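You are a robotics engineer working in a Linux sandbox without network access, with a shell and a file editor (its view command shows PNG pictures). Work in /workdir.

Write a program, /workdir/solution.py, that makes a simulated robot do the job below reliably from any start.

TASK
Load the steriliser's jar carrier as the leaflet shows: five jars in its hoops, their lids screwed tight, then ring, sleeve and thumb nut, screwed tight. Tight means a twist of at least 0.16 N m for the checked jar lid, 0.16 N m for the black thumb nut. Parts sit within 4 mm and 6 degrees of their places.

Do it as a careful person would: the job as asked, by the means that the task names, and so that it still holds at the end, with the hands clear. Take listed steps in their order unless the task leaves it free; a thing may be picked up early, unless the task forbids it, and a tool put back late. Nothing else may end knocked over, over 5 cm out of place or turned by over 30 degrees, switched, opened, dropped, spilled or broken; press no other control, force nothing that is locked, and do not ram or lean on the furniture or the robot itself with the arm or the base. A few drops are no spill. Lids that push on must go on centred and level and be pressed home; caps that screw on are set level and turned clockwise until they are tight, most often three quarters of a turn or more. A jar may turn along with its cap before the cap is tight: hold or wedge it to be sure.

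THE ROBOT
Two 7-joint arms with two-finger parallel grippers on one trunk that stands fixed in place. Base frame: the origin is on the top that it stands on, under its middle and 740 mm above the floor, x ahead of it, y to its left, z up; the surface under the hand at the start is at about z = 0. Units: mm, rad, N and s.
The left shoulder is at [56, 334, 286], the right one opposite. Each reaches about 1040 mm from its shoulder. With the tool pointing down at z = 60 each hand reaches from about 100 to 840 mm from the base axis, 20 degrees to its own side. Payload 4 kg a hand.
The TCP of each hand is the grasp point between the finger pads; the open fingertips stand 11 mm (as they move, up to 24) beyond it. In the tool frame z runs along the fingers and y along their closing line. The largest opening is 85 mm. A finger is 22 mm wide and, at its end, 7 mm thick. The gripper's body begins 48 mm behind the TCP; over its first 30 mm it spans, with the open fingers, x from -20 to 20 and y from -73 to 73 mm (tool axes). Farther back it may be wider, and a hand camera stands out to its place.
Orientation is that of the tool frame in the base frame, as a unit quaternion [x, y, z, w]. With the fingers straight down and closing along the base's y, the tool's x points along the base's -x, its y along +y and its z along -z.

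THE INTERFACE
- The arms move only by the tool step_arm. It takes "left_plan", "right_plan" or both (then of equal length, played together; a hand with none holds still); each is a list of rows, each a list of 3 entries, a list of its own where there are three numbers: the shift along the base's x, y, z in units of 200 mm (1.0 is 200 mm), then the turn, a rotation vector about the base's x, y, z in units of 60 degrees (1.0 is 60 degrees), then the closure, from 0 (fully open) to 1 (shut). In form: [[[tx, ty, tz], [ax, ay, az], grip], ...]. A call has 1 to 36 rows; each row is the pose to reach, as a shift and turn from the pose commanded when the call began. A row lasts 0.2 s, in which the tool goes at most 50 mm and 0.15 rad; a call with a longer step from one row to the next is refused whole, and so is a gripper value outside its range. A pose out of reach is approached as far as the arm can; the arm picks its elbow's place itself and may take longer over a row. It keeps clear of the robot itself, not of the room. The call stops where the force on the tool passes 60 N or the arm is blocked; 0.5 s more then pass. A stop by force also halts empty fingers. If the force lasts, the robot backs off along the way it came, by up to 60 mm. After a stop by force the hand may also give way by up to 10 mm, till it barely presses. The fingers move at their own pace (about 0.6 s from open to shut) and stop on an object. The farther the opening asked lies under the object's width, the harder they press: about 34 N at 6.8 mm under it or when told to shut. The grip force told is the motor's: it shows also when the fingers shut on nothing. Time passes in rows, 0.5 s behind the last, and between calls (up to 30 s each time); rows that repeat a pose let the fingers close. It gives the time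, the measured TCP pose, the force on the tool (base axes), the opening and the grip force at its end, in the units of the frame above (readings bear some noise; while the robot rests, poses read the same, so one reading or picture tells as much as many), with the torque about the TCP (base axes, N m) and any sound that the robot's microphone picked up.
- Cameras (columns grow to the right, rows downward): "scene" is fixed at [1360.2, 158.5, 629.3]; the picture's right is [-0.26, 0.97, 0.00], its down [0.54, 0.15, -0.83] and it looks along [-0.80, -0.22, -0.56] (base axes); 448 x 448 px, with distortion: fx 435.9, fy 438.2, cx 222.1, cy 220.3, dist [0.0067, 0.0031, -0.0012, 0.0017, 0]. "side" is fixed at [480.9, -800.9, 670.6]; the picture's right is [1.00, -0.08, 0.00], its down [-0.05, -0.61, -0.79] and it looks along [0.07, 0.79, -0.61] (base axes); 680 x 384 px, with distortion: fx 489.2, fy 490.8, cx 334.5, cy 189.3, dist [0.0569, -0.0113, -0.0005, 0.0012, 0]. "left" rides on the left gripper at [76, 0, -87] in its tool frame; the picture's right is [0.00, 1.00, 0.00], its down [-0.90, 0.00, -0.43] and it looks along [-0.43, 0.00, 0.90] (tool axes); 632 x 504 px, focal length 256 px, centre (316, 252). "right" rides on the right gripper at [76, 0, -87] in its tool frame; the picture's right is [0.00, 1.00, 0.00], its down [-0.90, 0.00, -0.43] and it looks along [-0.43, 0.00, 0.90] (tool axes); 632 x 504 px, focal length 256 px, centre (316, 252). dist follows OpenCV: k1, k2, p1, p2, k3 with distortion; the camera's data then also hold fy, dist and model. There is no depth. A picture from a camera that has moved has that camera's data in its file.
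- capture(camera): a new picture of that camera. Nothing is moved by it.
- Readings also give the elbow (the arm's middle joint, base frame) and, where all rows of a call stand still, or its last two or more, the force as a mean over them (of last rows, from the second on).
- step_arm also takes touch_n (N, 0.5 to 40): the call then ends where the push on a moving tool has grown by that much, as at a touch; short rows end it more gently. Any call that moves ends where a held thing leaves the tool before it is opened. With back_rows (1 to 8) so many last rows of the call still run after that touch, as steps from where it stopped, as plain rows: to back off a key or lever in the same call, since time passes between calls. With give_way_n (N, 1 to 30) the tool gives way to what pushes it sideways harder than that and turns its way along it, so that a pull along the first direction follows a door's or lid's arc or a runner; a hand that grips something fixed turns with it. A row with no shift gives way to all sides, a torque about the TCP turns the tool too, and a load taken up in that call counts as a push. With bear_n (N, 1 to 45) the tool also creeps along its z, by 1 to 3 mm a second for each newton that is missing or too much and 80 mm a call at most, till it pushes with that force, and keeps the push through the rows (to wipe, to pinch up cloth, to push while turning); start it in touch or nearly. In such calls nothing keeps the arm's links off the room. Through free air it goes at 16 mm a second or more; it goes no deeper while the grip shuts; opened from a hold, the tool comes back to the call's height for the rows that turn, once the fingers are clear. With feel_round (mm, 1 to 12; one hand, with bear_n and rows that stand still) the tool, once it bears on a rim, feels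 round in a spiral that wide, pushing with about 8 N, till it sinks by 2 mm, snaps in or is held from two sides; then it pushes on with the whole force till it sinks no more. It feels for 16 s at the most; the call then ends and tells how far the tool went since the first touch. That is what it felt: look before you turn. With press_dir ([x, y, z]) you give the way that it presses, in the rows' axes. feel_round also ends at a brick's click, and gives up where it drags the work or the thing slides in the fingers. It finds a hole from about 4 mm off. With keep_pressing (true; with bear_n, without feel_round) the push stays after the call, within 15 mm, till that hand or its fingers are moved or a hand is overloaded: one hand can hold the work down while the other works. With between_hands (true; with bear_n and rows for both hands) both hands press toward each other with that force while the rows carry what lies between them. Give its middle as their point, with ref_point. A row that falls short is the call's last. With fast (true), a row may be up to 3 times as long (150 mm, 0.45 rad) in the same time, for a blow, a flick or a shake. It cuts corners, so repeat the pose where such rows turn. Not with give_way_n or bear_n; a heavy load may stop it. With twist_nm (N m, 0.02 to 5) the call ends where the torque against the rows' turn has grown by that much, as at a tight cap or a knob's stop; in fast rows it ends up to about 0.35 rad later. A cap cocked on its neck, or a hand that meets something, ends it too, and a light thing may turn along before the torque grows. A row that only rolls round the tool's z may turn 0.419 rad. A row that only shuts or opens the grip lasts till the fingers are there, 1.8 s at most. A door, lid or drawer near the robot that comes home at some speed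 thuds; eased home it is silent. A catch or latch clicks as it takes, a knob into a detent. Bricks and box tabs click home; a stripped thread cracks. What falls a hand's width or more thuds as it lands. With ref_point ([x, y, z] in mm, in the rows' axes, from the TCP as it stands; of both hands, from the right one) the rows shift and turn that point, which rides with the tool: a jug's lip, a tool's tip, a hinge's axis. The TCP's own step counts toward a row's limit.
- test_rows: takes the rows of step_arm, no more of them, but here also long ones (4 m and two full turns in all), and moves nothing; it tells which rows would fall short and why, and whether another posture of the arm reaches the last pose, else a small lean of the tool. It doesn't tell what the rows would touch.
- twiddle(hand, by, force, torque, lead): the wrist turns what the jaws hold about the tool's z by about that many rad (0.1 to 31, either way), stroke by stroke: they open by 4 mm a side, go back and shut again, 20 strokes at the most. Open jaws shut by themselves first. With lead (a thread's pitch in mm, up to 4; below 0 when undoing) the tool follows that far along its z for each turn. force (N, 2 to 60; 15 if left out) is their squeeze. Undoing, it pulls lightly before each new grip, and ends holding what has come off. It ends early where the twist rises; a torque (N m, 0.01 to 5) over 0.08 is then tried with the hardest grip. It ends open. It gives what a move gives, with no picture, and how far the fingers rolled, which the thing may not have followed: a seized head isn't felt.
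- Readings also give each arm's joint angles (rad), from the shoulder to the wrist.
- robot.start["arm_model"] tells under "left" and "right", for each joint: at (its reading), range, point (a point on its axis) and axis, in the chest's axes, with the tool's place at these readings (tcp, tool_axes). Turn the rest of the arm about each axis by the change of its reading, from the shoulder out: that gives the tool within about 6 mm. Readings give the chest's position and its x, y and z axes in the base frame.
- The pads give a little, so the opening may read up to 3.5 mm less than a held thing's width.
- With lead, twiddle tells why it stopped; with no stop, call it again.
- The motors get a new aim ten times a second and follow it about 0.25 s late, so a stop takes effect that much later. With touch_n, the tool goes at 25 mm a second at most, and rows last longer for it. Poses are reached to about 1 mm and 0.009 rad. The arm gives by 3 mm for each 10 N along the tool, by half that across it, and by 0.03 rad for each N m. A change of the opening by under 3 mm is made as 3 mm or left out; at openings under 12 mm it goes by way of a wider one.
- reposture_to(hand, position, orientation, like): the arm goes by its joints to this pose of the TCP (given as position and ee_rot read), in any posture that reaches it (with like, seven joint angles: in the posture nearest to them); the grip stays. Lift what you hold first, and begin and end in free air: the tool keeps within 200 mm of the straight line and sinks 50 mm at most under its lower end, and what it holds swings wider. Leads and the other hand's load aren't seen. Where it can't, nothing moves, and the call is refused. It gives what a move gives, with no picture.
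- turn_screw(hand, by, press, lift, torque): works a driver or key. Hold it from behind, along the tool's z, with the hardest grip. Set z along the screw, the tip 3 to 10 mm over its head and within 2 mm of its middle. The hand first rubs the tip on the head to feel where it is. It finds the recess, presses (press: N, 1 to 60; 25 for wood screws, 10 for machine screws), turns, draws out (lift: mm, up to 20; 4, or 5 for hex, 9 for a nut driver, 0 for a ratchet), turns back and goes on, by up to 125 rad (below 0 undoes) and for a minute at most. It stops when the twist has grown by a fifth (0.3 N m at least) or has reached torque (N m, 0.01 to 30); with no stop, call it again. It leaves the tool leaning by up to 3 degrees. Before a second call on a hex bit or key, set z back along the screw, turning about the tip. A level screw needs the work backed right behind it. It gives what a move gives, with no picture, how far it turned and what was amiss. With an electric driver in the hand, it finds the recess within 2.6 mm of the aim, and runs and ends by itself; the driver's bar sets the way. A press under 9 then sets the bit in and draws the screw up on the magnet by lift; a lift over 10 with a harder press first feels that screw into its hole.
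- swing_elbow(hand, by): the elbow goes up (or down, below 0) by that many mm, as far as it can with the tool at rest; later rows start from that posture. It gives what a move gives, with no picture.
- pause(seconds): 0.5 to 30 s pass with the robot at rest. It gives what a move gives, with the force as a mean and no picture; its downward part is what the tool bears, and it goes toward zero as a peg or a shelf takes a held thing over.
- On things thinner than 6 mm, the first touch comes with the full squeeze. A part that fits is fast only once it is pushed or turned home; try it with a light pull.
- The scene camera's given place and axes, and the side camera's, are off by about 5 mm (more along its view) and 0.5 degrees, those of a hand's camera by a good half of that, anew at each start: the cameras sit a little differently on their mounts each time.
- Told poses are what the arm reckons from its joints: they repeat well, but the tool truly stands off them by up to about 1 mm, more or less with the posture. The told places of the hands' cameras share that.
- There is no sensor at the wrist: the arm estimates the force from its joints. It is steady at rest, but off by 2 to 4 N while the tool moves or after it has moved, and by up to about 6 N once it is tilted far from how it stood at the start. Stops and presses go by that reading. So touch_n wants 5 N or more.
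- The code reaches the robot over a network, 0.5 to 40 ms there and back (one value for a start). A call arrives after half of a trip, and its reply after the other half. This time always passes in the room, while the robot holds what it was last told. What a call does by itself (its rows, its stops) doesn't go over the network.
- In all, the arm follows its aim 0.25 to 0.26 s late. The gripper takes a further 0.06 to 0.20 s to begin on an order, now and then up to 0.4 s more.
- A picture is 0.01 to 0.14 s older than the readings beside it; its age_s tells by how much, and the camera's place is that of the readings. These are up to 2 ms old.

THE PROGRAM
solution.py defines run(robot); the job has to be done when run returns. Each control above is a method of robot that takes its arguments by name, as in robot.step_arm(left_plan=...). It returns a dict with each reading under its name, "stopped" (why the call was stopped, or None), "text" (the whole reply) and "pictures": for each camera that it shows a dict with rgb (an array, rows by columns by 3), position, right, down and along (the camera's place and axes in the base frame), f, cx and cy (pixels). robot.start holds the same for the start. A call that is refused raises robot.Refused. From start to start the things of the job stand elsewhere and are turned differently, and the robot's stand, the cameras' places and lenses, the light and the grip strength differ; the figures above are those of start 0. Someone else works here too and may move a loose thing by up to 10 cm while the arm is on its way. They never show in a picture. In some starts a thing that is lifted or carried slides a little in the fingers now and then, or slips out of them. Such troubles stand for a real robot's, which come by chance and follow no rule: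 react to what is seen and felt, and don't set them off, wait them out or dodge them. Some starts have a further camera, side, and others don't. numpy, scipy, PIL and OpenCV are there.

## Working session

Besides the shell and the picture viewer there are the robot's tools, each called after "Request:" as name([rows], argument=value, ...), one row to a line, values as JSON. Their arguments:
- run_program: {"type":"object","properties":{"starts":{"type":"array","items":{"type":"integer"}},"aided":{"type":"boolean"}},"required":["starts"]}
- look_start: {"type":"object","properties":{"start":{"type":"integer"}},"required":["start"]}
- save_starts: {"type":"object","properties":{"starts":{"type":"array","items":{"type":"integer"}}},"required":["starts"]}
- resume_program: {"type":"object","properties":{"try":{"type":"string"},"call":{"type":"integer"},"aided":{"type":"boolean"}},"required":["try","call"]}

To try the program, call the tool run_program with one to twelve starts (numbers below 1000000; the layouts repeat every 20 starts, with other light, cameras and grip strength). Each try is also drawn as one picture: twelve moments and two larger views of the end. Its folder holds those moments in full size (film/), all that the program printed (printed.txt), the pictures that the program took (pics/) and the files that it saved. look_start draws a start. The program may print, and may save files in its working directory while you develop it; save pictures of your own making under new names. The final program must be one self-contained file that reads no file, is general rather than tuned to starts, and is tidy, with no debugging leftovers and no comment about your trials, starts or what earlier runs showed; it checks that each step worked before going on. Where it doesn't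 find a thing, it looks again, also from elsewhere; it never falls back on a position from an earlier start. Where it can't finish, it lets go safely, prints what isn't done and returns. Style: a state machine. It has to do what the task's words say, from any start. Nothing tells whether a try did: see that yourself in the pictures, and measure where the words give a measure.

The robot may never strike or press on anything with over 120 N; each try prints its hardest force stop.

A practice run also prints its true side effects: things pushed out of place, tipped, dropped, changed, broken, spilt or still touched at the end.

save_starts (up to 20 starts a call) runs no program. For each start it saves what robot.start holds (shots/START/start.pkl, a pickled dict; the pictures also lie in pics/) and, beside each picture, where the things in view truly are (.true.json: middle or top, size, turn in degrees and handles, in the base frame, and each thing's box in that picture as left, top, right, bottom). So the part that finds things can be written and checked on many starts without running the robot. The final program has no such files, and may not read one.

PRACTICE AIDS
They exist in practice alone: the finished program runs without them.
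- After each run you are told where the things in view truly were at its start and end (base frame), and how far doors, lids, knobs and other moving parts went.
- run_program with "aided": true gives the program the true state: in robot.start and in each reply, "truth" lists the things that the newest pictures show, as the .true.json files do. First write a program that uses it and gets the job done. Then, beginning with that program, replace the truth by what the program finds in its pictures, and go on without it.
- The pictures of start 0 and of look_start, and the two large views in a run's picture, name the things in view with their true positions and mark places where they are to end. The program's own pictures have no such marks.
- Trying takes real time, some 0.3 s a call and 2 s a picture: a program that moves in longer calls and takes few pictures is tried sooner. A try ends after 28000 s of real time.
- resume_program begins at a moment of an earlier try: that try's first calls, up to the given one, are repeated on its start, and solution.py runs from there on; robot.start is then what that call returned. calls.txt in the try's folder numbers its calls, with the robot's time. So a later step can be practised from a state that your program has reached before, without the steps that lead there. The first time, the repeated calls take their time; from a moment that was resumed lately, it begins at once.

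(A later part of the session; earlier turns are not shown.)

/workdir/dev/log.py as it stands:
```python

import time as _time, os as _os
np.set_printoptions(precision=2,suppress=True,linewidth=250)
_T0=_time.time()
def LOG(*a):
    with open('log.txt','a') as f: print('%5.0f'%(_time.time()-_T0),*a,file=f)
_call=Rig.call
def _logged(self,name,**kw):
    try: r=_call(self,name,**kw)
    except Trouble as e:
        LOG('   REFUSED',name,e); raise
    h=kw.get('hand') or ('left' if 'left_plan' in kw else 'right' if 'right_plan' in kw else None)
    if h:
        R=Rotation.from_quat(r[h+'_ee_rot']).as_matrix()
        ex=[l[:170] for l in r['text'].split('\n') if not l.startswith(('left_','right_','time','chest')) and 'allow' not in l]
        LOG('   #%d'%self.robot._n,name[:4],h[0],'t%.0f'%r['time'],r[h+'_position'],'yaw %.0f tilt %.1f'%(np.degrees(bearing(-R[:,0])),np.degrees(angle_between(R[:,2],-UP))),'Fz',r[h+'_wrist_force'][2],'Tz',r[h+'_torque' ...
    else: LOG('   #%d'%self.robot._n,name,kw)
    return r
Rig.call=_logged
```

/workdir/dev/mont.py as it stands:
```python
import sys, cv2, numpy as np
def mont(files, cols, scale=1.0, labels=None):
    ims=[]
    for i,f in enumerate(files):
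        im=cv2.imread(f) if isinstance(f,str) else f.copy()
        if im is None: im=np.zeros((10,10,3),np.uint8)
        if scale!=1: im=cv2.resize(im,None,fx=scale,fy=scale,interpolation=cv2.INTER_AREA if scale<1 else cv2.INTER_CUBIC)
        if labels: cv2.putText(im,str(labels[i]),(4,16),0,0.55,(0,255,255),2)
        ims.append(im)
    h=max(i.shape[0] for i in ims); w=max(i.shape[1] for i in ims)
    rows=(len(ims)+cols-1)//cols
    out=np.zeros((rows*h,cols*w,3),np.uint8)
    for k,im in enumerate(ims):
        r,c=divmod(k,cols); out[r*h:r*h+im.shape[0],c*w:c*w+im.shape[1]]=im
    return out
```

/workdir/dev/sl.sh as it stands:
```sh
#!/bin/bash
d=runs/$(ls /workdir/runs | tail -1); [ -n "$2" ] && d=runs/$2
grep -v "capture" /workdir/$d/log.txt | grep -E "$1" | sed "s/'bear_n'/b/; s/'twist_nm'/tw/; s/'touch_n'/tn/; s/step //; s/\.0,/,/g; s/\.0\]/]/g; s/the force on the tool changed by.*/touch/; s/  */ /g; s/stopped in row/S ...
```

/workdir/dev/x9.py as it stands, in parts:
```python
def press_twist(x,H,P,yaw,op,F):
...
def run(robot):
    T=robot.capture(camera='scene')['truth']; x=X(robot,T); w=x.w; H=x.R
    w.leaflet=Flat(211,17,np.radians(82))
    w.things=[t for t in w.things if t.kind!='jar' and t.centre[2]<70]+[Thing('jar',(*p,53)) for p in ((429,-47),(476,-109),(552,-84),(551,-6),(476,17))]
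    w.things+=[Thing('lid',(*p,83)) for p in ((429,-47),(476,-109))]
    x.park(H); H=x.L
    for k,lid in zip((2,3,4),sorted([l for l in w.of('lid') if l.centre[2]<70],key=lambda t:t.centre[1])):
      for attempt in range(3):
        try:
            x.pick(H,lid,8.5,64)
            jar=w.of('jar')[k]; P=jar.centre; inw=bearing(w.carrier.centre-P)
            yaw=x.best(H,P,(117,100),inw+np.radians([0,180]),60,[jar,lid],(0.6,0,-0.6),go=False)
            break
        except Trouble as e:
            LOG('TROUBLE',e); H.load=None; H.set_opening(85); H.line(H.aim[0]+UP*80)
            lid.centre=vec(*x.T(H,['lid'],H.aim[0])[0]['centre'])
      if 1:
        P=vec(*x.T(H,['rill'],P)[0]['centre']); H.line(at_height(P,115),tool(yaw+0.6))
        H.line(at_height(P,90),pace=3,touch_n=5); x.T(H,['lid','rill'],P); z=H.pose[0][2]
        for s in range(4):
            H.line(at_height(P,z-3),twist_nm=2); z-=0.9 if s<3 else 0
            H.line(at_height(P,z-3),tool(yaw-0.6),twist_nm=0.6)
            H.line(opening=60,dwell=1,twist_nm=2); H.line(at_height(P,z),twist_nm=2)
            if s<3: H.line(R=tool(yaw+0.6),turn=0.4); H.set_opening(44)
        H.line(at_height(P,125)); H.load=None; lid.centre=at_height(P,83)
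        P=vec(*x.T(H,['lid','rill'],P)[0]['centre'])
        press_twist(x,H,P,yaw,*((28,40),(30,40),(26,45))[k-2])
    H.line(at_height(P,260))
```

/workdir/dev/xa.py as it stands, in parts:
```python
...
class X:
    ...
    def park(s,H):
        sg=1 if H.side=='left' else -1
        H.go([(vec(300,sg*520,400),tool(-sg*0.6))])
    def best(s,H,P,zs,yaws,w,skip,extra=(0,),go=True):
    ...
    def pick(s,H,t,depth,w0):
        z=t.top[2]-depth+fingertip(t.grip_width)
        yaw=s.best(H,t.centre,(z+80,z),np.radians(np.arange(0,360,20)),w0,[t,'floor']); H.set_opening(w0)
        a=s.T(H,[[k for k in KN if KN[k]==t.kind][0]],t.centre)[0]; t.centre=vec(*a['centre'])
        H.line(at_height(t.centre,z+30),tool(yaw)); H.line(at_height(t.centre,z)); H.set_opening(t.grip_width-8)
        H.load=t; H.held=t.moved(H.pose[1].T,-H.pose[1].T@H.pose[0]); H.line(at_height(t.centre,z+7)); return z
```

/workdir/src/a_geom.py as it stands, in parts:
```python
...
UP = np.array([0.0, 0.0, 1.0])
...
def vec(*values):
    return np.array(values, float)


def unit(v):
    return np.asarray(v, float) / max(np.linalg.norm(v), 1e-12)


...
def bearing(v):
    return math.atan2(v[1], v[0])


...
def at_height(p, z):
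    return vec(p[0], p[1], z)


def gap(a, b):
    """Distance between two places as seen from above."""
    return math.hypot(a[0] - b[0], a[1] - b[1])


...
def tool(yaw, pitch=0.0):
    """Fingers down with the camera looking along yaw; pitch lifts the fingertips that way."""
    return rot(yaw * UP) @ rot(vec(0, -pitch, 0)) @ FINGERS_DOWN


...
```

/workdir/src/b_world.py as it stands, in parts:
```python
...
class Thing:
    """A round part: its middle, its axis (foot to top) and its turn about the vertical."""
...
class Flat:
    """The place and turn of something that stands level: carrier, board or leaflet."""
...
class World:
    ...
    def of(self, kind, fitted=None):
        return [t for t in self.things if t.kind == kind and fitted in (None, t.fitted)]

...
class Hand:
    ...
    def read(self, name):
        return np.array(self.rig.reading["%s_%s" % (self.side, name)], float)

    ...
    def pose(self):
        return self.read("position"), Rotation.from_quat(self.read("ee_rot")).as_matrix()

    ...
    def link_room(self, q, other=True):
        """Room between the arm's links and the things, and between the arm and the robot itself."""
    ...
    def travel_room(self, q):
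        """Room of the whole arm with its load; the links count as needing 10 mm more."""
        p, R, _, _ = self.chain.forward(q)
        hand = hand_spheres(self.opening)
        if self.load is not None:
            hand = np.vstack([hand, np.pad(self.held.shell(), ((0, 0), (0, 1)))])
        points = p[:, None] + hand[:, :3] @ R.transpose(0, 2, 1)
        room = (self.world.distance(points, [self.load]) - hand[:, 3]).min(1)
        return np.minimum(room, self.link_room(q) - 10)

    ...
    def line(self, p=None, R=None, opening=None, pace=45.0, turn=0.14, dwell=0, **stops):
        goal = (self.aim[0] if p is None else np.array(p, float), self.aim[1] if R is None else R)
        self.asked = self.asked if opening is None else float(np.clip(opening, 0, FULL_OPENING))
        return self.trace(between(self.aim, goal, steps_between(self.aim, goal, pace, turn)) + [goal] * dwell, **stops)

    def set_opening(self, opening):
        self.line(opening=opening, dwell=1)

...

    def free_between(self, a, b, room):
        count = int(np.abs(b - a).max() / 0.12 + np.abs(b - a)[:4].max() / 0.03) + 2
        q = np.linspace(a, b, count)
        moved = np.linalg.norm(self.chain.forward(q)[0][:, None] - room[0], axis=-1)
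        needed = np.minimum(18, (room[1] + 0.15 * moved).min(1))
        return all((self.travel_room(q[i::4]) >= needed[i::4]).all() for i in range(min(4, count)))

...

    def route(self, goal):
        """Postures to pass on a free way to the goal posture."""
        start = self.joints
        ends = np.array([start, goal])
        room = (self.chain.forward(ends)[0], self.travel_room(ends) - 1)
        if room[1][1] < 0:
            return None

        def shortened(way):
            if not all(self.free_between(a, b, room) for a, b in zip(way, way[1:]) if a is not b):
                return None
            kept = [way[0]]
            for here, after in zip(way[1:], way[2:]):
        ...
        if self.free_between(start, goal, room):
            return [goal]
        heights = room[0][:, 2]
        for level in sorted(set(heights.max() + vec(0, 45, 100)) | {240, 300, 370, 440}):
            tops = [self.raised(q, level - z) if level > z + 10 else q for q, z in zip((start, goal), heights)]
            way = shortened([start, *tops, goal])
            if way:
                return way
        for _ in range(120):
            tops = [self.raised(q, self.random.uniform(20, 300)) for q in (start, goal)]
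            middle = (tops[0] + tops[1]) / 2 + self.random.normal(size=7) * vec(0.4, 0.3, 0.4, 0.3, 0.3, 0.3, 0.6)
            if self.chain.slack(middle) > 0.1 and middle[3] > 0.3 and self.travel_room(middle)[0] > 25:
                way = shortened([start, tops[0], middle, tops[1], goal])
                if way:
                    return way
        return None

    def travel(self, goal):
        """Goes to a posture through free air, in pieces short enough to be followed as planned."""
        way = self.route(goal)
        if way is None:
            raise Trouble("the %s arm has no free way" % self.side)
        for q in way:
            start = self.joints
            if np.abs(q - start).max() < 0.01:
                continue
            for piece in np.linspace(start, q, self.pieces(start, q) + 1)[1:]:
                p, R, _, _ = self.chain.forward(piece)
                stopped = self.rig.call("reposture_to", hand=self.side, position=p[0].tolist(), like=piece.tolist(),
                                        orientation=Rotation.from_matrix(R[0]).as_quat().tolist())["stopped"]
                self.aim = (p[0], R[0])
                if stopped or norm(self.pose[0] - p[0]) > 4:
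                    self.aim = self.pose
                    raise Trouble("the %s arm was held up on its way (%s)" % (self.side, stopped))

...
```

```bash
cd /workdir; dev/sl.sh "." | sed "s/('jar lid', /L/; s/('tes jar', /J/; s/TRUTH//; s/ tilt [0-9.]*//" | cut -c1-150 | grep -v "tw: 2}$" | head -60;  dev/sl.sh "." | sed "s/ tilt [0-9.]*//"| grep -A14 VARIANT | grep "#" | cut -c1-100
```

```text
 84 #3 repo r t350 [299.5, -520.1, 400] yaw 35 Fz 0.8 Tz 0.03 w 36.8 0.0 
 84 best (2.635187558121639, np.float64(4.537856055185257), 38.63649922657904)
 86 #4 repo l t352 [560.8, 406.3, 303.3] yaw -67 Fz 1.2 Tz 0.14 w 85.3 0.2 
 87 #5 repo l t354 [664, 87.9, 114] yaw -100 Fz 0.6 Tz 0.01 w 85.3 0.0 
 88 #6 l t356 [664.1, 88, 113.9] yaw -100 Fz 0.5 Tz 0.01 w 64.4 0.0 
 89  [L[664, 88, 17], 91, 0, [12, 23])]
 89 #8 l t357 [664.2, 87.7, 63.8] yaw -100 Fz 1.9 Tz 0.14 w 64.4 0.0 
 90 #9 l t357 [665.1, 87.4, 36.5] yaw -100 Fz 1.0 Tz 0.02 w 64.4 0.1 
 93 #10 l t359 [664.5, 87.8, 34.5] yaw -100 Fz 0.9 Tz -0.02 w 51.7 33.3 
 94 #11 l t360 [663.8, 88.2, 41.7] yaw -100 Fz -1.3 Tz 0.11 w 51.7 33.1 
 94 best (3.3353115238227513, np.float64(2.536994063496316), 10.462035929240626)
 94 path 14 [[658, 74, 42], [652, 14, 42], [654, -48, 59], [616, -80, 116], [558, -84, 116]]
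 99 #12 l t363 [551.6, -83.9, 117.9] yaw 180 Fz 0.1 Tz 0.05 w 51.7 33.5 
 99  [J[552, -84, 53], -9, 0, [20, 86])]
 100 #14 l t364 [551.7, -83.7, 114.6] yaw 180 Fz 1.3 Tz 0.01 w 51.7 33.3 
 103 #15 l t366 [552.1, -84.2, 102.8] yaw 180 Fz 3.0 Tz 0.06 w 51.7 33.5 {tn: 5} STOP 6 : touch
 104  [L[552, -84, 85], 11, 0, [80, 91]), J[552, -84, 53], -9, 0, [20, 86])]
 113 #18 l t369 [551.5, -84.1, 102.1] yaw 111 Fz 4.4 Tz 0.13 w 51.7 32.9 {tw: 0.6}
 117 #21 l t373 [551.2, -83.6, 102] yaw 180 Fz 1.2 Tz 0.12 w 60.8 0.1 
 119 #22 l t374 [551.5, -83.6, 101.8] yaw 180 Fz 1.1 Tz 0.16 w 52.4 33.1 
 127 #24 l t377 [551.7, -84.2, 100.8] yaw 111 Fz 5.7 Tz 0.19 w 52.4 33.9 {tw: 0.6}
 131 #27 l t381 [552.1, -83.6, 100.7] yaw 180 Fz 1.1 Tz 0.1 w 60.3 0.1 
 134 #28 l t383 [552, -83.5, 100.6] yaw 180 Fz 1.3 Tz 0.09 w 51.9 33.3 
 142 #30 l t386 [551.6, -84.3, 100] yaw 111 Fz 5.0 Tz 0.06 w 51.9 33.2 {tw: 0.6}
 146 #33 l t390 [551.5, -83.7, 100] yaw 180 Fz 0.5 Tz 0.1 w 60.1 0.1 
 150 #34 l t392 [551.6, -83.6, 100.2] yaw 180 Fz 0.7 Tz 0.11 w 51.2 31.9 
 159 #36 l t395 [551.7, -83.9, 99.9] yaw 111 Fz 7.0 Tz 0.16 w 51.2 32.3 {tw: 0.6}
 162 #39 l t398 [552, -83.6, 124.8] yaw 111 Fz -0.4 Tz 0.17 w 60.1 0.0 
 163  [L[552, -83, 83], 96, 0, [78, 88]), J[552, -83, 53], -90, 0, [20, 86])]
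 163 VARIANT 28 40
 164 #41 l t399 [552, -83.7, 124.8] yaw 111 Fz -0.2 Tz 0.06 w 28.0 0.0 
 165 #42 l t402 [551.7, -82.6, 117.6] yaw 171 Fz -1.2 Tz 0.16 w 28.0 0.0 
 167 #43 l t403 [551.9, -82.7, 111.9] yaw 171 Fz 0.3 Tz 0.12 w 28.0 0.1 {tn: 6} STOP 5 : touch
 173 F [-0.3 3.4 33.5]
 178 #46 l t408 [552.7, -83.9, 110.3] yaw 154 Fz 29.2 Tz 0.17 w 26.0 6.1 {tw: 0.9}
 178  [L[552, -83, 83], 89, 0, [78, 88]), J[552, -83, 53], -90, 0, [20, 86])]
 182 F [ 2.3 -2.6 30.6]
 185 #49 l t411 [550.2, -84.3, 104] yaw 137 Fz 31.5 Tz 0.23 w 34.9 14.5 {tw: 0.9}
 185  [L[552, -83, 83], 89, 0, [78, 88]), J[552, -83, 53], -90, 0, [20, 86])]
 196 DIFF 0.10
 198 #52 l t418 [552.5, -82.9, 119.8] yaw 137 Fz 0.3 Tz -0.02 w 19.6 0.4 {tw: 2} STOP 4 : the held thing left the tool; the commanded pose is now the 
 198 #53 l t419 [551.8, -83, 170.9] yaw 137 Fz 1.5 Tz 0.15 w 23.7 0.1 
 199  [L[551, -82, 83], 88, 0, [78, 88]), J[551, -82, 53], -91, 0, [20, 86]), ('carrier', [497, -46, 92], 91, 0, [12, 171])]
 199 best (2.102494511663762, np.float64(2.443460952792061), 28.650045247965622)
 199 TROUBLE the left arm has no free way
 201 #55 l t422 [552, -82.9, 170] yaw 137 Fz 1.6 Tz 0.16 w 85.3 0.1 
 201 #56 l t422 [552, -82.8, 249.9] yaw 137 Fz -1.4 Tz 0.07 w 85.3 0.1 
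 202  [L[551, -82, 83], 88, 0, [78, 88])]
 202 best (5.893070986089127, np.float64(2.0943951023931953), 4.944101581391152)
 203 TROUBLE the left arm has no free way
 204 #58 l t424 [552.2, -82.7, 250.2] yaw 137 Fz -1.2 Tz 0.09 w 85.3 0.1 
 205 #59 l t426 [552.3, -82.9, 330.9] yaw 137 Fz 1.4 Tz 0.02 w 85.3 0.0 
 205  [L[551, -82, 83], 88, 0, [78, 88])]
 205 best (6.062033116567848, np.float64(2.0943951023931953), 4.944101581391152)
 206 TROUBLE the left arm has no free way
 207 #61 l t427 [552.2, -82.6, 330.4] yaw 137 Fz 1.4 Tz 0.02 w 85.3 0.1 
 207 #62 l t428 [552.1, -82.9, 332.7] yaw 137 Fz 0.8 Tz 0.01 w 85.3 0.1 left hand out of reach, approached as far as the arm can: row 1 (row 1: joint 
 164 #41 l t399 [552, -83.7, 124.8] yaw 111 Fz -0.2 Tz 0.06 w 28.0 0.0 
 165 #42 l t402 [551.7, -82.6, 117.6] yaw 171 Fz -1.2 Tz 0.16 w 28.0 0.0 
 167 #43 l t403 [551.9, -82.7, 111.9] yaw 171 Fz 0.3 Tz 0.12 w 28.0 0.1 {tn: 6} STOP 5 : touch
 170 #44 l t404 [551.9, -82.8, 111.4] yaw 171 Fz 18.3 Tz 0.15 w 28.8 1.7 {tw: 2}
 173 #45 l t406 [552.3, -82.3, 111.2] yaw 171 Fz 33.5 Tz 0.01 w 27.6 6.1 {tw: 2}
 178 #46 l t408 [552.7, -83.9, 110.3] yaw 154 Fz 29.2 Tz 0.17 w 26.0 6.1 {tw: 0.9}
 182 #48 l t410 [552, -82.6, 104.3] yaw 154 Fz 30.6 Tz 0.13 w 34.0 13.1 {tw: 2}
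 185 #49 l t411 [550.2, -84.3, 104] yaw 137 Fz 31.5 Tz 0.23 w 34.9 14.5 {tw: 0.9}
 196 #51 l t417 [550.2, -84.2, 104] yaw 137 Fz 31.7 Tz 0.13 w 34.9 14.3 {tw: 2}
```

```bash
cd /workdir; python3 - <<'E'
s=open('src/b_world.py').read()
s=s.replace('"""Room of the whole arm with its load; the links count as needing 10 mm more."""','"""Room of the whole arm with its load."""').replace("return np.minimum(room, self.link_room(q) - 10)","return np.minimum(room, self.link_room(q))")
s=s.replace("def free_between(self, a, b, room):","def free_between(self, a, b, room):\n        \"\"\"Whether the way keeps the wanted room, or near its two ends at least the room that there is.\"\"\"")
s=s.replace("needed = np.minimum(18, (room[1] + 0.15 * moved).min(1))","needed = np.minimum(room[2], (room[1] + 0.15 * moved).min(1))")
s=s.replace("def route(self, goal):","def route(self, goal, margin):").replace("self.travel_room(ends) - 1)","self.travel_room(ends) - 1, margin)")
s=s.replace("self.travel_room(middle)[0] > 25","self.travel_room(middle)[0] > margin").replace("for _ in range(120):","for _ in range(80):")
s=s.replace("way = self.route(goal)\n","way = self.route(goal, 25) or self.route(goal, 14) or self.route(goal, 6)\n")
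open('src/b_world.py','w').write(s)
s=open('dev/x9.py').read()
s=s.replace("""    x.park(H); H=x.L
    for k,lid in zip((2,3,4),""","""    H=x.L; w.things+=[Thing('lid',(551,-82,83))]; press_twist(x,H,vec(551,-82,0),2.537,20,46)
    for k,lid in zip((3,4),""").replace("((28,40),(30,40),(26,45))","(0,(22,44),(20,48))").replace("-14*(UP","-18*(UP")
open('dev/x9.py','w').write(s)
E
cat src/a_geom.py src/b_world.py dev/log.py dev/xa.py dev/x9.py > solution.py; sed -n 322,325p runs/015_start2/calls.txt
```

```text
322 418.1 s step_arm
323 419.2 s step_arm
324 419.2 s capture
325 421.6 s step_arm
```

Request:
resume_program(try="015_start2", call=323, aided=true)

```text
start 2: the program ran to its end; ended at 570 s after 117 calls; force stops 0; side effects: none; picture: runs/016_start2/film.png
truly, at the start (base frame, mm): jar carrier middle [497.0, -46.0, 92.0], turned 91.0 degrees; small rillettes jar middle [501.0, -232.0, 45.0], turned -100.0 degrees; small rillettes jar middle [698.0, -251.0, 45.0], turned -104.0 degrees; small rillettes jar middle [687.0, -343.0, 45.0], turned -146.0 degrees; small rillettes jar middle [541.0, -355.0, 45.0], turned -153.0 degrees; small rillettes jar middle [672.0, -166.0, 45.0], turned -97.0 degrees; clamping ring middle [527.0, 161.0, 23.0], turned 91.0 degrees; wooden sleeve middle [451.0, 264.0, 32.0], turned -75.0 degrees; checked jar lid middle [650.0, -72.0, 17.0], turned -16.0 degrees; checked jar lid middle [665.0, 3.0, 17.0], turned 91.0 degrees; checked jar lid middle [664.0, 88.0, 17.0], turned 91.0 degrees; checked jar lid middle [662.0, 173.0, 17.0], turned 91.0 degrees; checked jar lid middle [685.0, 346.0, 5.0], turned 111.0 degrees; black thumb nut middle [614.0, 359.0, 9.0], turned 176.0 degrees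; jar board middle [532.0, -45.0, 13.0], turned 91.0 degrees; leaflet middle [211.0, 17.0, 133.0], turned 82.0 degrees
truly, at the end (base frame, mm): jar carrier middle [497.0, -46.0, 92.0], turned 91.0 degrees; small rillettes jar middle [431.0, -45.0, 53.0], turned -61.0 degrees; small rillettes jar middle [550.0, -83.0, 53.0], turned -92.0 degrees; small rillettes jar middle [474.0, 18.0, 53.0], turned 151.0 degrees; small rillettes jar middle [549.0, -5.0, 53.0], turned 169.0 degrees; small rillettes jar middle [477.0, -109.0, 53.0], turned 160.0 degrees; clamping ring middle [527.0, 161.0, 23.0], turned 91.0 degrees; wooden sleeve middle [451.0, 264.0, 32.0], turned -75.0 degrees; checked jar lid middle [431.0, -45.0, 83.0], turned -36.0 degrees; checked jar lid middle [477.0, -109.0, 83.0], turned -134.0 degrees; checked jar lid middle [550.0, -83.0, 83.0], turned 87.0 degrees; checked jar lid middle [549.0, -5.0, 83.0], turned 96.0 degrees; checked jar lid middle [474.0, 18.0, 83.0], turned -89.0 degrees; black thumb nut middle [614.0, 359.0, 9.0], turned 176.0 degrees; jar board middle [532.0, -45.0, 13.0], turned 91.0 degrees; leaflet middle [211.0, 17.0, 133.0], turned 82.0 degrees
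```

```bash
cd /workdir; dev/sl.sh "." | sed "s/('jar lid', /L/; s/('tes jar', /J/; s/TRUTH//; s/ tilt [0-9.]*//" > v/l.txt; grep -A1 "tn: 5" v/l.txt | grep "L\["; grep -E -B1 -A15 VARIANT v/l.txt | grep -v " F \[" | cut -c1-110 | grep -v -- "^--"; grep TROUBLE v/l.txt
```

```text
 160  [L[551, -6, 85], 22, 0, [80, 91]), J[551, -6, 53], -106, 0, [20, 86])]
 282  [L[477, 17, 89], -146, 2, [83, 96]), J[476, 17, 53], -177, 0, [20, 86])]
 109 VARIANT 20 46
 110 #3 l t420 [551.9, -83.1, 170.3] yaw 137 Fz 1.6 Tz 0.16 w 20.4 0.1 
 111 #4 l t422 [551.1, -81.6, 117.4] yaw 172 Fz 1.3 Tz 0.18 w 20.4 0.2 
 113 #5 l t423 [551.5, -81.9, 112.3] yaw 171 Fz 1.6 Tz 0.14 w 20.4 0.1 {tn: 6} STOP 5 : touch
 118 #6 l t426 [551, -81.2, 111.1] yaw 171 Fz 24.6 Tz 0.11 w 21.1 2.8 {tw: 2}
 122 #7 l t427 [551, -81.3, 110.8] yaw 171 Fz 38.3 Tz 0.03 w 20.0 5.3 {tw: 2}
 126 #8 l t429 [550.9, -82.8, 107.9] yaw 154 Fz 33.5 Tz 0.17 w 23.7 9.4 {tw: 0.9}
 126  [L[551, -82, 83], 88, 0, [78, 88]), J[551, -82, 53], -91, 0, [20, 86])]
 129 #10 l t431 [550.9, -82.4, 107.2] yaw 154 Fz 39.9 Tz 0.17 w 26.0 12.8 {tw: 2}
 133 #11 l t432 [549, -84.5, 107.4] yaw 136 Fz 39.3 Tz 0.19 w 25.2 14.2 {tw: 0.9}
 134  [L[551, -82, 83], 88, 0, [78, 88]), J[551, -82, 53], -91, 0, [20, 86])]
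 137 #13 l t434 [549.3, -84.4, 109.2] yaw 136 Fz 40.4 Tz 0.03 w 18.8 11.4 {tw: 2}
 137 DIFF 0.16
 140 #14 l t435 [550.2, -81.3, 119.3] yaw 137 Fz 1.0 Tz 0.11 w 14.8 0.1 {tw: 2} STOP 5 : the held thing left t
 227  [L[551, -6, 83], 106, 0, [78, 88]), J[551, -6, 53], 170, 0, [20, 86])]
 227 VARIANT 22 44
 228 #54 l t485 [552.2, -5.9, 125.1] yaw 2 Fz 0.5 Tz 0.03 w 22.4 0.0 
 230 #55 l t487 [551.3, -5.8, 117.9] yaw 63 Fz 1.2 Tz 0.14 w 22.4 0.1 
 232 #56 l t489 [552, -5.9, 112.2] yaw 62 Fz 2.9 Tz 0.03 w 22.4 0.2 {tn: 6} STOP 5 : touch
 237 #57 l t491 [550.9, -5.3, 111.5] yaw 62 Fz 30.6 Tz 0.0 w 22.0 9.6 {tw: 2}
 239 #58 l t492 [550.9, -5.4, 111.2] yaw 62 Fz 37.6 Tz 0.0 w 21.6 4.6 {tw: 2}
 243 #59 l t493 [550.9, -6.4, 110.9] yaw 45 Fz 33.9 Tz 0.05 w 22.0 4.7 {tw: 0.9}
 243  [L[551, -6, 83], 98, 0, [78, 88]), J[551, -6, 53], 170, 0, [20, 86])]
 247 #61 l t495 [552.2, -7.3, 110] yaw 45 Fz 37.3 Tz 0.17 w 21.1 0.1 {tw: 2}
 252 #62 l t496 [552.4, -7.5, 106.5] yaw 28 Fz 34.0 Tz 0.08 w 28.0 13.0 {tw: 0.9}
 252  [L[551, -6, 83], 97, 0, [78, 88]), J[551, -6, 53], 170, 0, [20, 86])]
 257 #64 l t498 [552.2, -7.2, 108.7] yaw 28 Fz 37.4 Tz 0.01 w 20.0 10.0 {tw: 2}
 257 DIFF 0.07
 260 #65 l t499 [550.4, -5.9, 119.5] yaw 28 Fz 0.5 Tz 0.02 w 19.2 2.3 {tw: 2} STOP 4 : the held thing left the
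 357  [L[477, 17, 83], -61, 0, [78, 89]), J[477, 17, 53], 165, 0, [20, 86])]
 357 VARIANT 20 48
 358 #104 l t549 [476.1, 17.6, 124.9] yaw 74 Fz -1.7 Tz 0.04 w 20.4 0.0 
 360 #105 l t551 [477.5, 17.9, 118.3] yaw 134 Fz 0.9 Tz 0.08 w 20.4 0.1 
 362 #106 l t552 [477.1, 17.6, 112.2] yaw 134 Fz 2.1 Tz 0.09 w 20.4 0.8 {tn: 6} STOP 5 : touch
 369 #107 l t555 [478, 18.1, 111.7] yaw 134 Fz 30.6 Tz 0.11 w 18.8 1.8 {tw: 2}
 373 #108 l t556 [477.6, 17.8, 111.4] yaw 134 Fz 44.8 Tz 0.09 w 20.0 5.3 {tw: 2}
 379 #109 l t558 [477, 16.7, 110.7] yaw 117 Fz 45.1 Tz 0.15 w 19.6 6.9 {tw: 0.9}
 380  [L[477, 17, 83], -75, 0, [78, 88]), J[477, 17, 53], 165, 0, [20, 86])]
 384 #111 l t559 [477, 17, 101.6] yaw 117 Fz 31.1 Tz 0.09 w 40.5 16.8 {tw: 2}
 389 #112 l t560 [474.7, 17.4, 95.8] yaw 100 Fz 19.4 Tz 0.18 w 51.7 11.7 {tw: 0.9}
 390  [L[474, 18, 83], -89, 0, [78, 88]), J[474, 18, 53], 151, 0, [20, 86])]
 405 #114 l t566 [474.8, 17.5, 94.2] yaw 100 Fz 18.3 Tz 0.08 w 54.0 10.1 {tw: 2}
 405 DIFF 0.10
 407 #115 l t567 [476.5, 17.2, 116.1] yaw 100 Fz -0.3 Tz 0.0 w 15.5 0.1 {tw: 2} STOP 4 : the held thing left t
```

```bash
cd /workdir; cat > dev/x10.py <<'E'
def rel(x,H,P,k):
    l,j=x.T(H,['lid','rill'],P,False); tot=(l['yaw']-j['yaw']-(-130,-87,20,128,31)[k])%360-360
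    return tot,j['yaw'],vec(*l['centre'])
def pt(x,H,P,y0,y1,op,F,close,measure=True):
    H.line(at_height(P,118),tool(y0),opening=op+close,dwell=1)
    H.line(at_height(P,105),pace=3,touch_n=6); z=H.pose[0][2]; f0=H.read('wrist_force')[2]
    way=-(UP+0.2*unit(at_height(P-H.chain.shoulder,0)))
    H.line(at_height(P,z)+14*way,pace=5,twist_nm=2); f1=H.read('wrist_force')[2]
    k=np.clip(14/(f1-f0+2),0.4,0.7)
    H.line(H.aim[0]+(F-f1)*k*way,opening=op,pace=5,twist_nm=2); f2=H.read('wrist_force')[2]; z2=H.pose[0][2]; w2=H.opening
    H.line(R=tool(y1),turn=0.1,twist_nm=0.9); t0=H.read('torque')[2]; f3=H.read('wrist_force')[2]; z3=H.pose[0][2]; w3=H.opening; off=gap(H.pose[0],P)
    if measure: H.line(opening=op-5,dwell=1,twist_nm=2)
    t1=H.read('torque')[2]
    H.line(at_height(P,120),pace=12,twist_nm=2)
    return 'f %.0f %.0f %.0f sink %.1f %.1f w %.1f %.1f off %.1f Tz %.2f diff %.2f'%(f1,f2,f3,z-z2,z-z3,w2,w3,off,t0,t0-t1)
def run(robot):
    T=robot.capture(camera='scene')['truth']; x=X(robot,T); w=x.w
    w.leaflet=Flat(211,17,np.radians(82)); PP=((431,-45),(477,-109),(550,-83),(549,-5),(474,18))
    w.things=[t for t in w.things if t.kind not in ('jar','lid')]+[Thing('jar',(*p,53)) for p in PP]+[Thing('lid',(*p,83)) for p in PP]
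    for H,ks in ((x.L,(3,2)),(x.R,(1,0))):
        for k in ks:
            P=vec(*PP[k],0); inw=bearing(w.carrier.centre-P)
            yaw=x.best(H,P,(150,110),inw+np.radians([0,180]),40,w.things,(0.3,0,-0.3))
            for op,F,close in ((30,44,4),(34,44,4),(34,38,4),(32,44,0)):
                a,ja,P=rel(x,H,P,k)
                pt(x,H,P,yaw-0.15,yaw+0.15,32,36,4,False); b,jb,P=rel(x,H,P,k)
                s=pt(x,H,P,yaw+0.2,yaw-0.2,op,F,close); c,jc,P=rel(x,H,P,k)
                LOG('RES',H.side[0],k,(op,F,close),'rel',a,b,c,'jar',jc-jb,s)
            H.line(at_height(P,170))
        x.park(H)
E
cat src/a_geom.py src/b_world.py dev/log.py dev/xa.py dev/x10.py > solution.py; tail -1 runs/016_start2/calls.txt
```

```text
440 569.5 s step_arm
```

Request:
resume_program(try="016_start2", call=440, aided=true)

```text
start 2: the program crashed; ended at 609 s after 37 calls; force stops 0; side effects: none; picture: runs/017_start2/film.png
truly, at the start (base frame, mm): jar carrier middle [497.0, -46.0, 92.0], turned 91.0 degrees; small rillettes jar middle [501.0, -232.0, 45.0], turned -100.0 degrees; small rillettes jar middle [698.0, -251.0, 45.0], turned -104.0 degrees; small rillettes jar middle [687.0, -343.0, 45.0], turned -146.0 degrees; small rillettes jar middle [541.0, -355.0, 45.0], turned -153.0 degrees; small rillettes jar middle [672.0, -166.0, 45.0], turned -97.0 degrees; clamping ring middle [527.0, 161.0, 23.0], turned 91.0 degrees; wooden sleeve middle [451.0, 264.0, 32.0], turned -75.0 degrees; checked jar lid middle [650.0, -72.0, 17.0], turned -16.0 degrees; checked jar lid middle [665.0, 3.0, 17.0], turned 91.0 degrees; checked jar lid middle [664.0, 88.0, 17.0], turned 91.0 degrees; checked jar lid middle [662.0, 173.0, 17.0],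 turned 91.0 degrees; checked jar lid middle [685.0, 346.0, 5.0], turned 111.0 degrees; black thumb nut middle [614.0, 359.0, 9.0], turned 176.0 degrees; jar board middle [532.0, -45.0, 13.0], turned 91.0 degrees; leaflet middle [211.0, 17.0, 133.0], turned 82.0 degrees
truly, at the end (base frame, mm): jar carrier middle [497.0, -46.0, 92.0], turned 91.0 degrees; small rillettes jar middle [431.0, -46.0, 53.0], turned -61.0 degrees; small rillettes jar middle [550.0, -83.0, 53.0], turned -92.0 degrees; small rillettes jar middle [475.0, 18.0, 53.0], turned 112.0 degrees; small rillettes jar middle [548.0, -6.0, 53.0], turned 156.0 degrees; small rillettes jar middle [477.0, -110.0, 53.0], turned 160.0 degrees; clamping ring middle [527.0, 161.0, 23.0], turned 91.0 degrees; wooden sleeve middle [451.0, 264.0, 32.0], turned -75.0 degrees; checked jar lid middle [431.0, -46.0, 83.0], turned -36.0 degrees; checked jar lid middle [477.0, -110.0, 83.0], turned -134.0 degrees; checked jar lid middle [550.0, -83.0, 83.0], turned 87.0 degrees; checked jar lid middle [548.0, -6.0, 83.0], turned 83.0 degrees; checked jar lid middle [475.0, 18.0, 83.0], turned -68.0 degrees; black thumb nut middle [614.0, 359.0, 9.0], turned 176.0 degrees; jar board middle [532.0, -45.0, 13.0], turned 91.0 degrees; leaflet middle [211.0, 17.0, 133.0], turned 82.0 degrees
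Traceback (most recent call last):
  File "solution.py", line 733, in run
    pt(x,H,P,yaw-0.15,yaw+0.15,32,36,4,False); b,jb,P=rel(x,H,P,k)
    ~~^^^^^^^^^^^^^^^^^^^^^^^^^^^^^^^^^^^^^^^
  File "solution.py", line 712, in pt
    H.line(at_height(P,118),tool(y0),opening=op+close,dwell=1)
    ~~~~~~^^^^^^^^^^^^^^^^^^^^^^^^^^^^^^^^^^^^^^^^^^^^^^^^^^^^
  File "solution.py", line 510, in line
    return self.trace(between(self.aim, goal, steps_between(self.aim, goal, pace, turn)) + [goal] * dwell, **stops)
           ~~~~~~~~~~^^^^^^^^^^^^^^^^^^^^^^^^^^^^^^^^^^^^^^^^^^^^^^^^^^^^^^^^^^^^^^^^^^^^^^^^^^^^^^^^^^^^^^^^^^^^^^
  File "solution.py", line 502, in trace
    raise Trouble("the %s hand did not get where it was sent (%s)" % (self.side, stopped))
<run_path>.Trouble: the left hand did not get where it was sent (None)
```

```bash
cd /workdir; dev/sl.sh "RES"
```

```text
 403 RES l 3 (30, 44, 4) rel -201.0 -201.0 -201.0 jar -6.0 f 20 2 3 sink -0.7 -0.2 w 25.6 30.4 off 0.9 Tz 0.14 diff 0.01
 454 RES l 3 (34, 44, 4) rel -201.0 -201.0 -201.0 jar -17.0 f 21 6 5 sink 0.2 0.0 w 31.2 34.0 off 1.0 Tz 0.01 diff -0.05
```

```bash
cd /workdir; dev/sl.sh "." | cut -c1-200 | sed -n '3,22p;36,42p'
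```

```text
 358 #4 repo l t572 [549.4, -4.4, 149.2] yaw 56 tilt 0.3 Fz 1.7 Tz -0.04 w 14.8 0.1 
 360 #6 l t574 [548.5, -5.2, 117.4] yaw 30 tilt 0.3 Fz 0.3 Tz 0.11 w 36.0 0.0 
 364 #7 l t575 [549.1, -5.4, 111.1] yaw 30 tilt 0.3 Fz 1.8 Tz 0.12 w 36.0 0.2 {tn: 6} STOP 5 : touch
 367 #8 l t576 [548.9, -5, 110.5] yaw 30 tilt 0.6 Fz 19.6 Tz 0.13 w 36.8 3.2 {tw: 2}
 372 #9 l t578 [549.3, -4.6, 111.8] yaw 30 tilt 0.7 Fz 2.5 Tz 0.07 w 30.0 1.0 {tw: 2} STOP 3 : the held thing left the tool; the commanded pose is now the measured one
 376 #10 l t579 [549.8, -4.2, 111.4] yaw 47 tilt 0.3 Fz 3.5 Tz 0.06 w 33.2 0.7 {tw: 0.9}
 378 #11 l t580 [548.2, -5.4, 119.1] yaw 47 tilt 0.4 Fz 0.1 Tz 0.08 w 32.3 0.0 {tw: 2}
 380 #13 l t581 [548.5, -7.2, 116.4] yaw 50 tilt 0.3 Fz 2.1 Tz 0.14 w 35.1 0.0 
 384 #14 l t583 [549.3, -7.1, 111.6] yaw 50 tilt 0.3 Fz 3.3 Tz 0.14 w 30.0 0.6 {tn: 6} STOP 5 : touch
 386 #15 l t584 [549.2, -7.2, 110.9] yaw 50 tilt 0.7 Fz 19.9 Tz 0.14 w 35.1 3.2 {tw: 2}
 391 #16 l t586 [548.4, -6.8, 112.3] yaw 50 tilt 0.9 Fz 1.7 Tz 0.04 w 25.6 0.1 {tw: 2} STOP 4 : the held thing left the tool; the commanded pose is now the measured one
 396 #17 l t587 [548.1, -7.2, 111.8] yaw 27 tilt 0.2 Fz 2.7 Tz 0.14 w 30.4 0.0 {tw: 0.9}
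 401 #18 l t589 [548.9, -6.6, 112.1] yaw 27 tilt 0.3 Fz 3.6 Tz 0.13 w 25.6 0.2 {tw: 2}
 403 #19 l t590 [549.1, -7.1, 118.5] yaw 27 tilt 0.3 Fz -1.8 Tz 0.07 w 25.6 0.0 {tw: 2}
 403 RES l 3 (30, 44, 4) rel -201.0 -201.0 -201.0 jar -6.0 f 20 2 3 sink -0.7 -0.2 w 25.6 30.4 off 0.9 Tz 0.14 diff 0.01
 405 #22 l t590 [551.7, -5.9, 116.6] yaw 30 tilt 0.3 Fz 1.3 Tz 0.06 w 36.4 0.0 
 408 #23 l t592 [551.2, -6.1, 111.2] yaw 30 tilt 0.3 Fz 3.3 Tz 0.08 w 36.4 0.2 {tn: 6} STOP 5 : touch
 413 #24 l t594 [551.4, -5.8, 111] yaw 29 tilt 0.6 Fz 19.9 Tz 0.06 w 34.9 2.7 {tw: 2}
 417 #25 l t595 [551.1, -5.2, 111] yaw 30 tilt 0.9 Fz 34.1 Tz 0.07 w 30.8 5.8 {tw: 2}
 421 #26 l t596 [552.9, -4.3, 110.5] yaw 47 tilt 1.1 Fz 35.1 Tz -0.24 w 31.2 6.8 {tw: 0.9}
```

```bash
cd /workdir; dev/sl.sh "." | cut -c1-170 | tail -12;  dev/sl.sh "." | head -2 | cut -c1-300
```

```text
 417 #25 l t595 [551.1, -5.2, 111] yaw 30 tilt 0.9 Fz 34.1 Tz 0.07 w 30.8 5.8 {tw: 2}
 421 #26 l t596 [552.9, -4.3, 110.5] yaw 47 tilt 1.1 Fz 35.1 Tz -0.24 w 31.2 6.8 {tw: 0.9}
 424 #27 l t597 [550.8, -5.7, 119.8] yaw 47 tilt 0.1 Fz 0.1 Tz -0.02 w 32.1 0.1 {tw: 2} STOP 3 : the held thing left the tool; the commanded pose is now the measured one
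 426 #29 l t598 [548.1, -6, 118.5] yaw 50 tilt 0.1 Fz 2.1 Tz 0.17 w 37.9 0.0 
 429 #30 l t600 [548.8, -6.3, 111] yaw 50 tilt 0.1 Fz 1.8 Tz 0.09 w 37.9 0.2 {tn: 6} STOP 5 : touch
 434 #31 l t602 [548.3, -5.7, 109.5] yaw 50 tilt 0.3 Fz 20.7 Tz 0.06 w 41.2 7.1 {tw: 2}
 440 #32 l t604 [549.1, -6.3, 110.8] yaw 50 tilt 1.1 Fz 6.3 Tz -0.01 w 31.2 0.0 {tw: 2} STOP 4 : the held thing left the tool; the commanded pose is now the measured one
 447 #33 l t606 [548.9, -6.4, 111] yaw 27 tilt 0.3 Fz 5.3 Tz 0.01 w 34.0 0.0 {tw: 0.9}
 452 #34 l t608 [549.3, -5.8, 111.9] yaw 27 tilt 0.4 Fz 6.7 Tz 0.06 w 24.4 1.3 {tw: 2}
 453 #35 l t608 [547.1, -5.8, 116.8] yaw 26 tilt 0.4 Fz -1.6 Tz 0.0 w 28.8 0.1 {tw: 2}
 454 RES l 3 (34, 44, 4) rel -201.0 -201.0 -201.0 jar -17.0 f 21 6 5 sink 0.2 0.0 w 31.2 34.0 off 1.0 Tz 0.01 diff -0.05
 456 #38 l t609 [547.2, -5.7, 114.3] yaw 30 tilt 0.3 Fz 1.1 Tz 0.01 w 35.6 0.1 
 354 best (2.719925091778527, np.float64(0.6676655885933545), 19.78421956211514)
 357 #3 repo l t570 [549.1, -5, 239.9] yaw 56 tilt 0.3 Fz -0.2 Tz 0.15 w 14.8 0.0 
```

```bash
cd /workdir; cat > dev/x11.py <<'E'
def run(robot):
    T=robot.capture(camera='scene')['truth']; x=X(robot,T); w=x.w; H=x.L
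    w.leaflet=Flat(211,17,np.radians(82)); PP=((431,-45),(477,-109),(550,-83),(549,-5),(474,18))
    w.things=[t for t in w.things if t.kind not in ('jar','lid')]+[Thing('jar',(*p,53)) for p in PP]+[Thing('lid',(*p,83)) for p in PP]
    C=w.carrier.centre
    for kind,depth,w0,foot,offs,nm in (('ring',8,45,88,(3.5,2.5,1.5,0),'ring'),('sleeve',18,40,110,(2.5,1.5,0),'sleeve'),('nut',12,50,150,(0,),'nut')):
        t=w.of(kind)[0]; z=x.pick(H,t,depth,w0); up=z-t.foot[2]
        yaw=x.best(H,C,(178+up,foot+up),np.radians(np.arange(0,360,30)),t.grip_width,[t,'carrier'],(0.8,0,-0.8) if kind=='nut' else (0,),go=False)
        for o in offs:
            P=C+vec(o,0,0); H.line(at_height(P,178+up)); x.T(H,[nm],C); LOG('OFFSET',o)
            st=H.line(at_height(P,foot+up-3),pace=5,touch_n=6); LOG('foot',H.pose[0][2]-up,H.read('wrist_force')); x.T(H,[nm,'carr'],C)
            if o==2.5 and H.pose[0][2]-up>160:
                H.line(dwell=2,bear_n=8,feel_round=5); x.T(H,[nm,'carr'],C)
            if o: H.line(at_height(H.pose[0],178+up),pace=15,twist_nm=2)
        if kind!='nut':
            H.set_opening(w0); H.line(at_height(C,230)); H.load=None; t.centre=at_height(C,foot+t.height/2); x.T(H,[nm,'carr'],C)
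    for s in range(8):
        z=H.pose[0][2]; H.line(at_height(C,z-2),twist_nm=2)
        st=H.line(at_height(C,z-2.3),tool(yaw-0.8),twist_nm=0.3); t0=H.read('torque')[2]
        H.line(opening=42,dwell=1,twist_nm=2); LOG('DIFF %.2f'%(t0-H.read('torque')[2])); a=x.T(H,['nut','carr'],C)[0]
        H.line(at_height(C,a['centre'][2]-8.5+up),twist_nm=2); H.line(R=tool(yaw+0.8),turn=0.4); H.set_opening(24)
E
cat src/a_geom.py src/b_world.py dev/log.py dev/xa.py dev/x11.py > solution.py
```

```text
(no output)
```

Request:
resume_program(try="016_start2", call=440, aided=true)

```text
start 2: the program crashed; ended at 596 s after 22 calls; force stops 0; side effects: st ring is still touched; picture: runs/018_start2/film.png
truly, at the start (base frame, mm): jar carrier middle [497.0, -46.0, 92.0], turned 91.0 degrees; small rillettes jar middle [501.0, -232.0, 45.0], turned -100.0 degrees; small rillettes jar middle [698.0, -251.0, 45.0], turned -104.0 degrees; small rillettes jar middle [687.0, -343.0, 45.0], turned -146.0 degrees; small rillettes jar middle [541.0, -355.0, 45.0], turned -153.0 degrees; small rillettes jar middle [672.0, -166.0, 45.0], turned -97.0 degrees; clamping ring middle [527.0, 161.0, 23.0], turned 91.0 degrees; wooden sleeve middle [451.0, 264.0, 32.0], turned -75.0 degrees; checked jar lid middle [650.0, -72.0, 17.0], turned -16.0 degrees; checked jar lid middle [665.0, 3.0, 17.0], turned 91.0 degrees; checked jar lid middle [664.0, 88.0, 17.0], turned 91.0 degrees; checked jar lid middle [662.0, 173.0, 17.0], turned 91.0 degrees; checked jar lid middle [685.0, 346.0, 5.0], turned 111.0 degrees; black thumb nut middle [614.0, 359.0, 9.0], turned 176.0 degrees; jar board middle [532.0, -45.0, 13.0], turned 91.0 degrees; leaflet middle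 [211.0, 17.0, 133.0], turned 82.0 degrees
truly, at the end (base frame, mm): jar carrier middle [497.0, -46.0, 92.0], turned 91.0 degrees; small rillettes jar middle [431.0, -45.0, 53.0], turned -61.0 degrees; small rillettes jar middle [550.0, -83.0, 53.0], turned -92.0 degrees; small rillettes jar middle [475.0, 18.0, 53.0], turned 112.0 degrees; small rillettes jar middle [549.0, -5.0, 53.0], turned 169.0 degrees; small rillettes jar middle [477.0, -109.0, 53.0], turned 160.0 degrees; clamping ring middle [497.0, -45.0, 109.0], turned 83.0 degrees; wooden sleeve middle [451.0, 264.0, 32.0], turned -75.0 degrees; checked jar lid middle [431.0, -45.0, 83.0], turned -36.0 degrees; checked jar lid middle [477.0, -109.0, 83.0], turned -134.0 degrees; checked jar lid middle [550.0, -83.0, 83.0], turned 87.0 degrees; checked jar lid middle [549.0, -5.0, 83.0], turned 96.0 degrees; checked jar lid middle [475.0, 18.0, 83.0], turned -68.0 degrees; black thumb nut middle [614.0, 359.0, 9.0], turned 176.0 degrees; jar board middle [532.0, -45.0, 13.0], turned 91.0 degrees; leaflet middle [211.0, 17.0, 133.0], turned 82.0 degrees
Traceback (most recent call last):
  File "solution.py", line 717, in run
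    P=C+vec(o,0,0); H.line(at_height(P,178+up)); x.T(H,[nm],C); LOG('OFFSET',o)
                    ~~~~~~^^^^^^^^^^^^^^^^^^^^^
  File "solution.py", line 510, in line
    return self.trace(between(self.aim, goal, steps_between(self.aim, goal, pace, turn)) + [goal] * dwell, **stops)
           ~~~~~~~~~~^^^^^^^^^^^^^^^^^^^^^^^^^^^^^^^^^^^^^^^^^^^^^^^^^^^^^^^^^^^^^^^^^^^^^^^^^^^^^^^^^^^^^^^^^^^^^^
  File "solution.py", line 502, in trace
    raise Trouble("the %s hand did not get where it was sent (%s)" % (self.side, stopped))
<run_path>.Trouble: the left hand did not get where it was sent (None)
```

```bash
cd /workdir; dev/sl.sh "TRUTH|OFFSET|foot|DIFF|feel|touch_n|twist_nm': 0.3|held" | sed 's/TRUTH //' | cut -c1-250
```

```text
 8 [('ng ring', [527, 161, 23], 91, 0, [12, 34])]
 23 [('ng ring', [501, -46, 188], 72, 0, [177, 200])]
 23 OFFSET 3.5
 25 #13 l t582 [500.3, -45.5, 209.2] yaw 60 tilt 0.1 Fz -0.4 Tz 0.13 w 21.6 32.9 {tn: 6} STOP 3 : touch
 25 foot 171.31666666666666 [-0.8 1.4 -0.4]
 25 [('ng ring', [501, -46, 182], 73, 0, [170, 194]), ('carrier', [497, -46, 92], 91, 0, [12, 171])]
 29 [('ng ring', [500, -47, 189], 73, 0, [177, 201])]
 29 OFFSET 2.5
 32 #18 l t585 [498.7, -46.4, 207.8] yaw 60 tilt 0.1 Fz 0.2 Tz 0.04 w 20.4 30.2 {tn: 6} STOP 4 : touch
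 32 foot 169.91666666666669 [-3. -0.7 0.2]
 32 [('ng ring', [499, -46, 181], 83, 4, [164, 198]), ('carrier', [497, -46, 92], 91, 0, [12, 171])]
 61 #20 l t594 [496, -45.6, 127.6] yaw 60 tilt 1.4 Fz 0.6 Tz 0.1 w 20.4 30.1 {b: 8, 'feel_round': 5} the left tool went since the first touch: [-2.9, 1, -80.3]
 62 [('ng ring', [497, -45, 101], 83, 1, [88, 114]), ('carrier', [497, -46, 92], 91, 0, [12, 171])]
```

```bash
cd /workdir; dev/sl.sh "." | tail -6 | cut -c1-330; ls runs/018_start2/pics; python3 - <<'E'
exec(open('/workdir/dev/common.py').read())
fs=sorted(glob.glob('/workdir/runs/018_start2/pics/*left.png'))
cv2.imwrite('/workdir/v/m.png',mont([fs[-6],fs[-5],fs[-2],fs[-1]],2))
E
```

```text
 32 foot 169.91666666666669 [-3. -0.7 0.2]
 32 TRUTH [('ng ring', [499, -46, 181], 83, 4, [164, 198]), ('carrier', [497, -46, 92], 91, 0, [12, 171])]
 61 #20 l t594 [496, -45.6, 127.6] yaw 60 tilt 1.4 Fz 0.6 Tz 0.1 w 20.4 30.1 {b: 8, 'feel_round': 5} the left tool went since the first touch: [-2.9, 1, -80.3]
 62 TRUTH [('ng ring', [497, -45, 101], 83, 1, [88, 114]), ('carrier', [497, -46, 92], 91, 0, [12, 171])]
 64 #22 l t595 [495.5, -45.2, 135.8] yaw 60 tilt 1.7 Fz -2.3 Tz 0.04 w 20.4 30.0 {tw: 2}
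 66 #23 l t596 [495.6, -45.2, 135.4] yaw 60 tilt 1.7 Fz -1.0 Tz 0.06 w 20.4 29.8 
495_scene.json
495_scene.png
498_left.json
498_left.png
505_left.json
505_left.png
507_left.json
507_left.png
510_left.json
510_left.png
512_left.json
512_left.png
514_left.json
514_left.png
```

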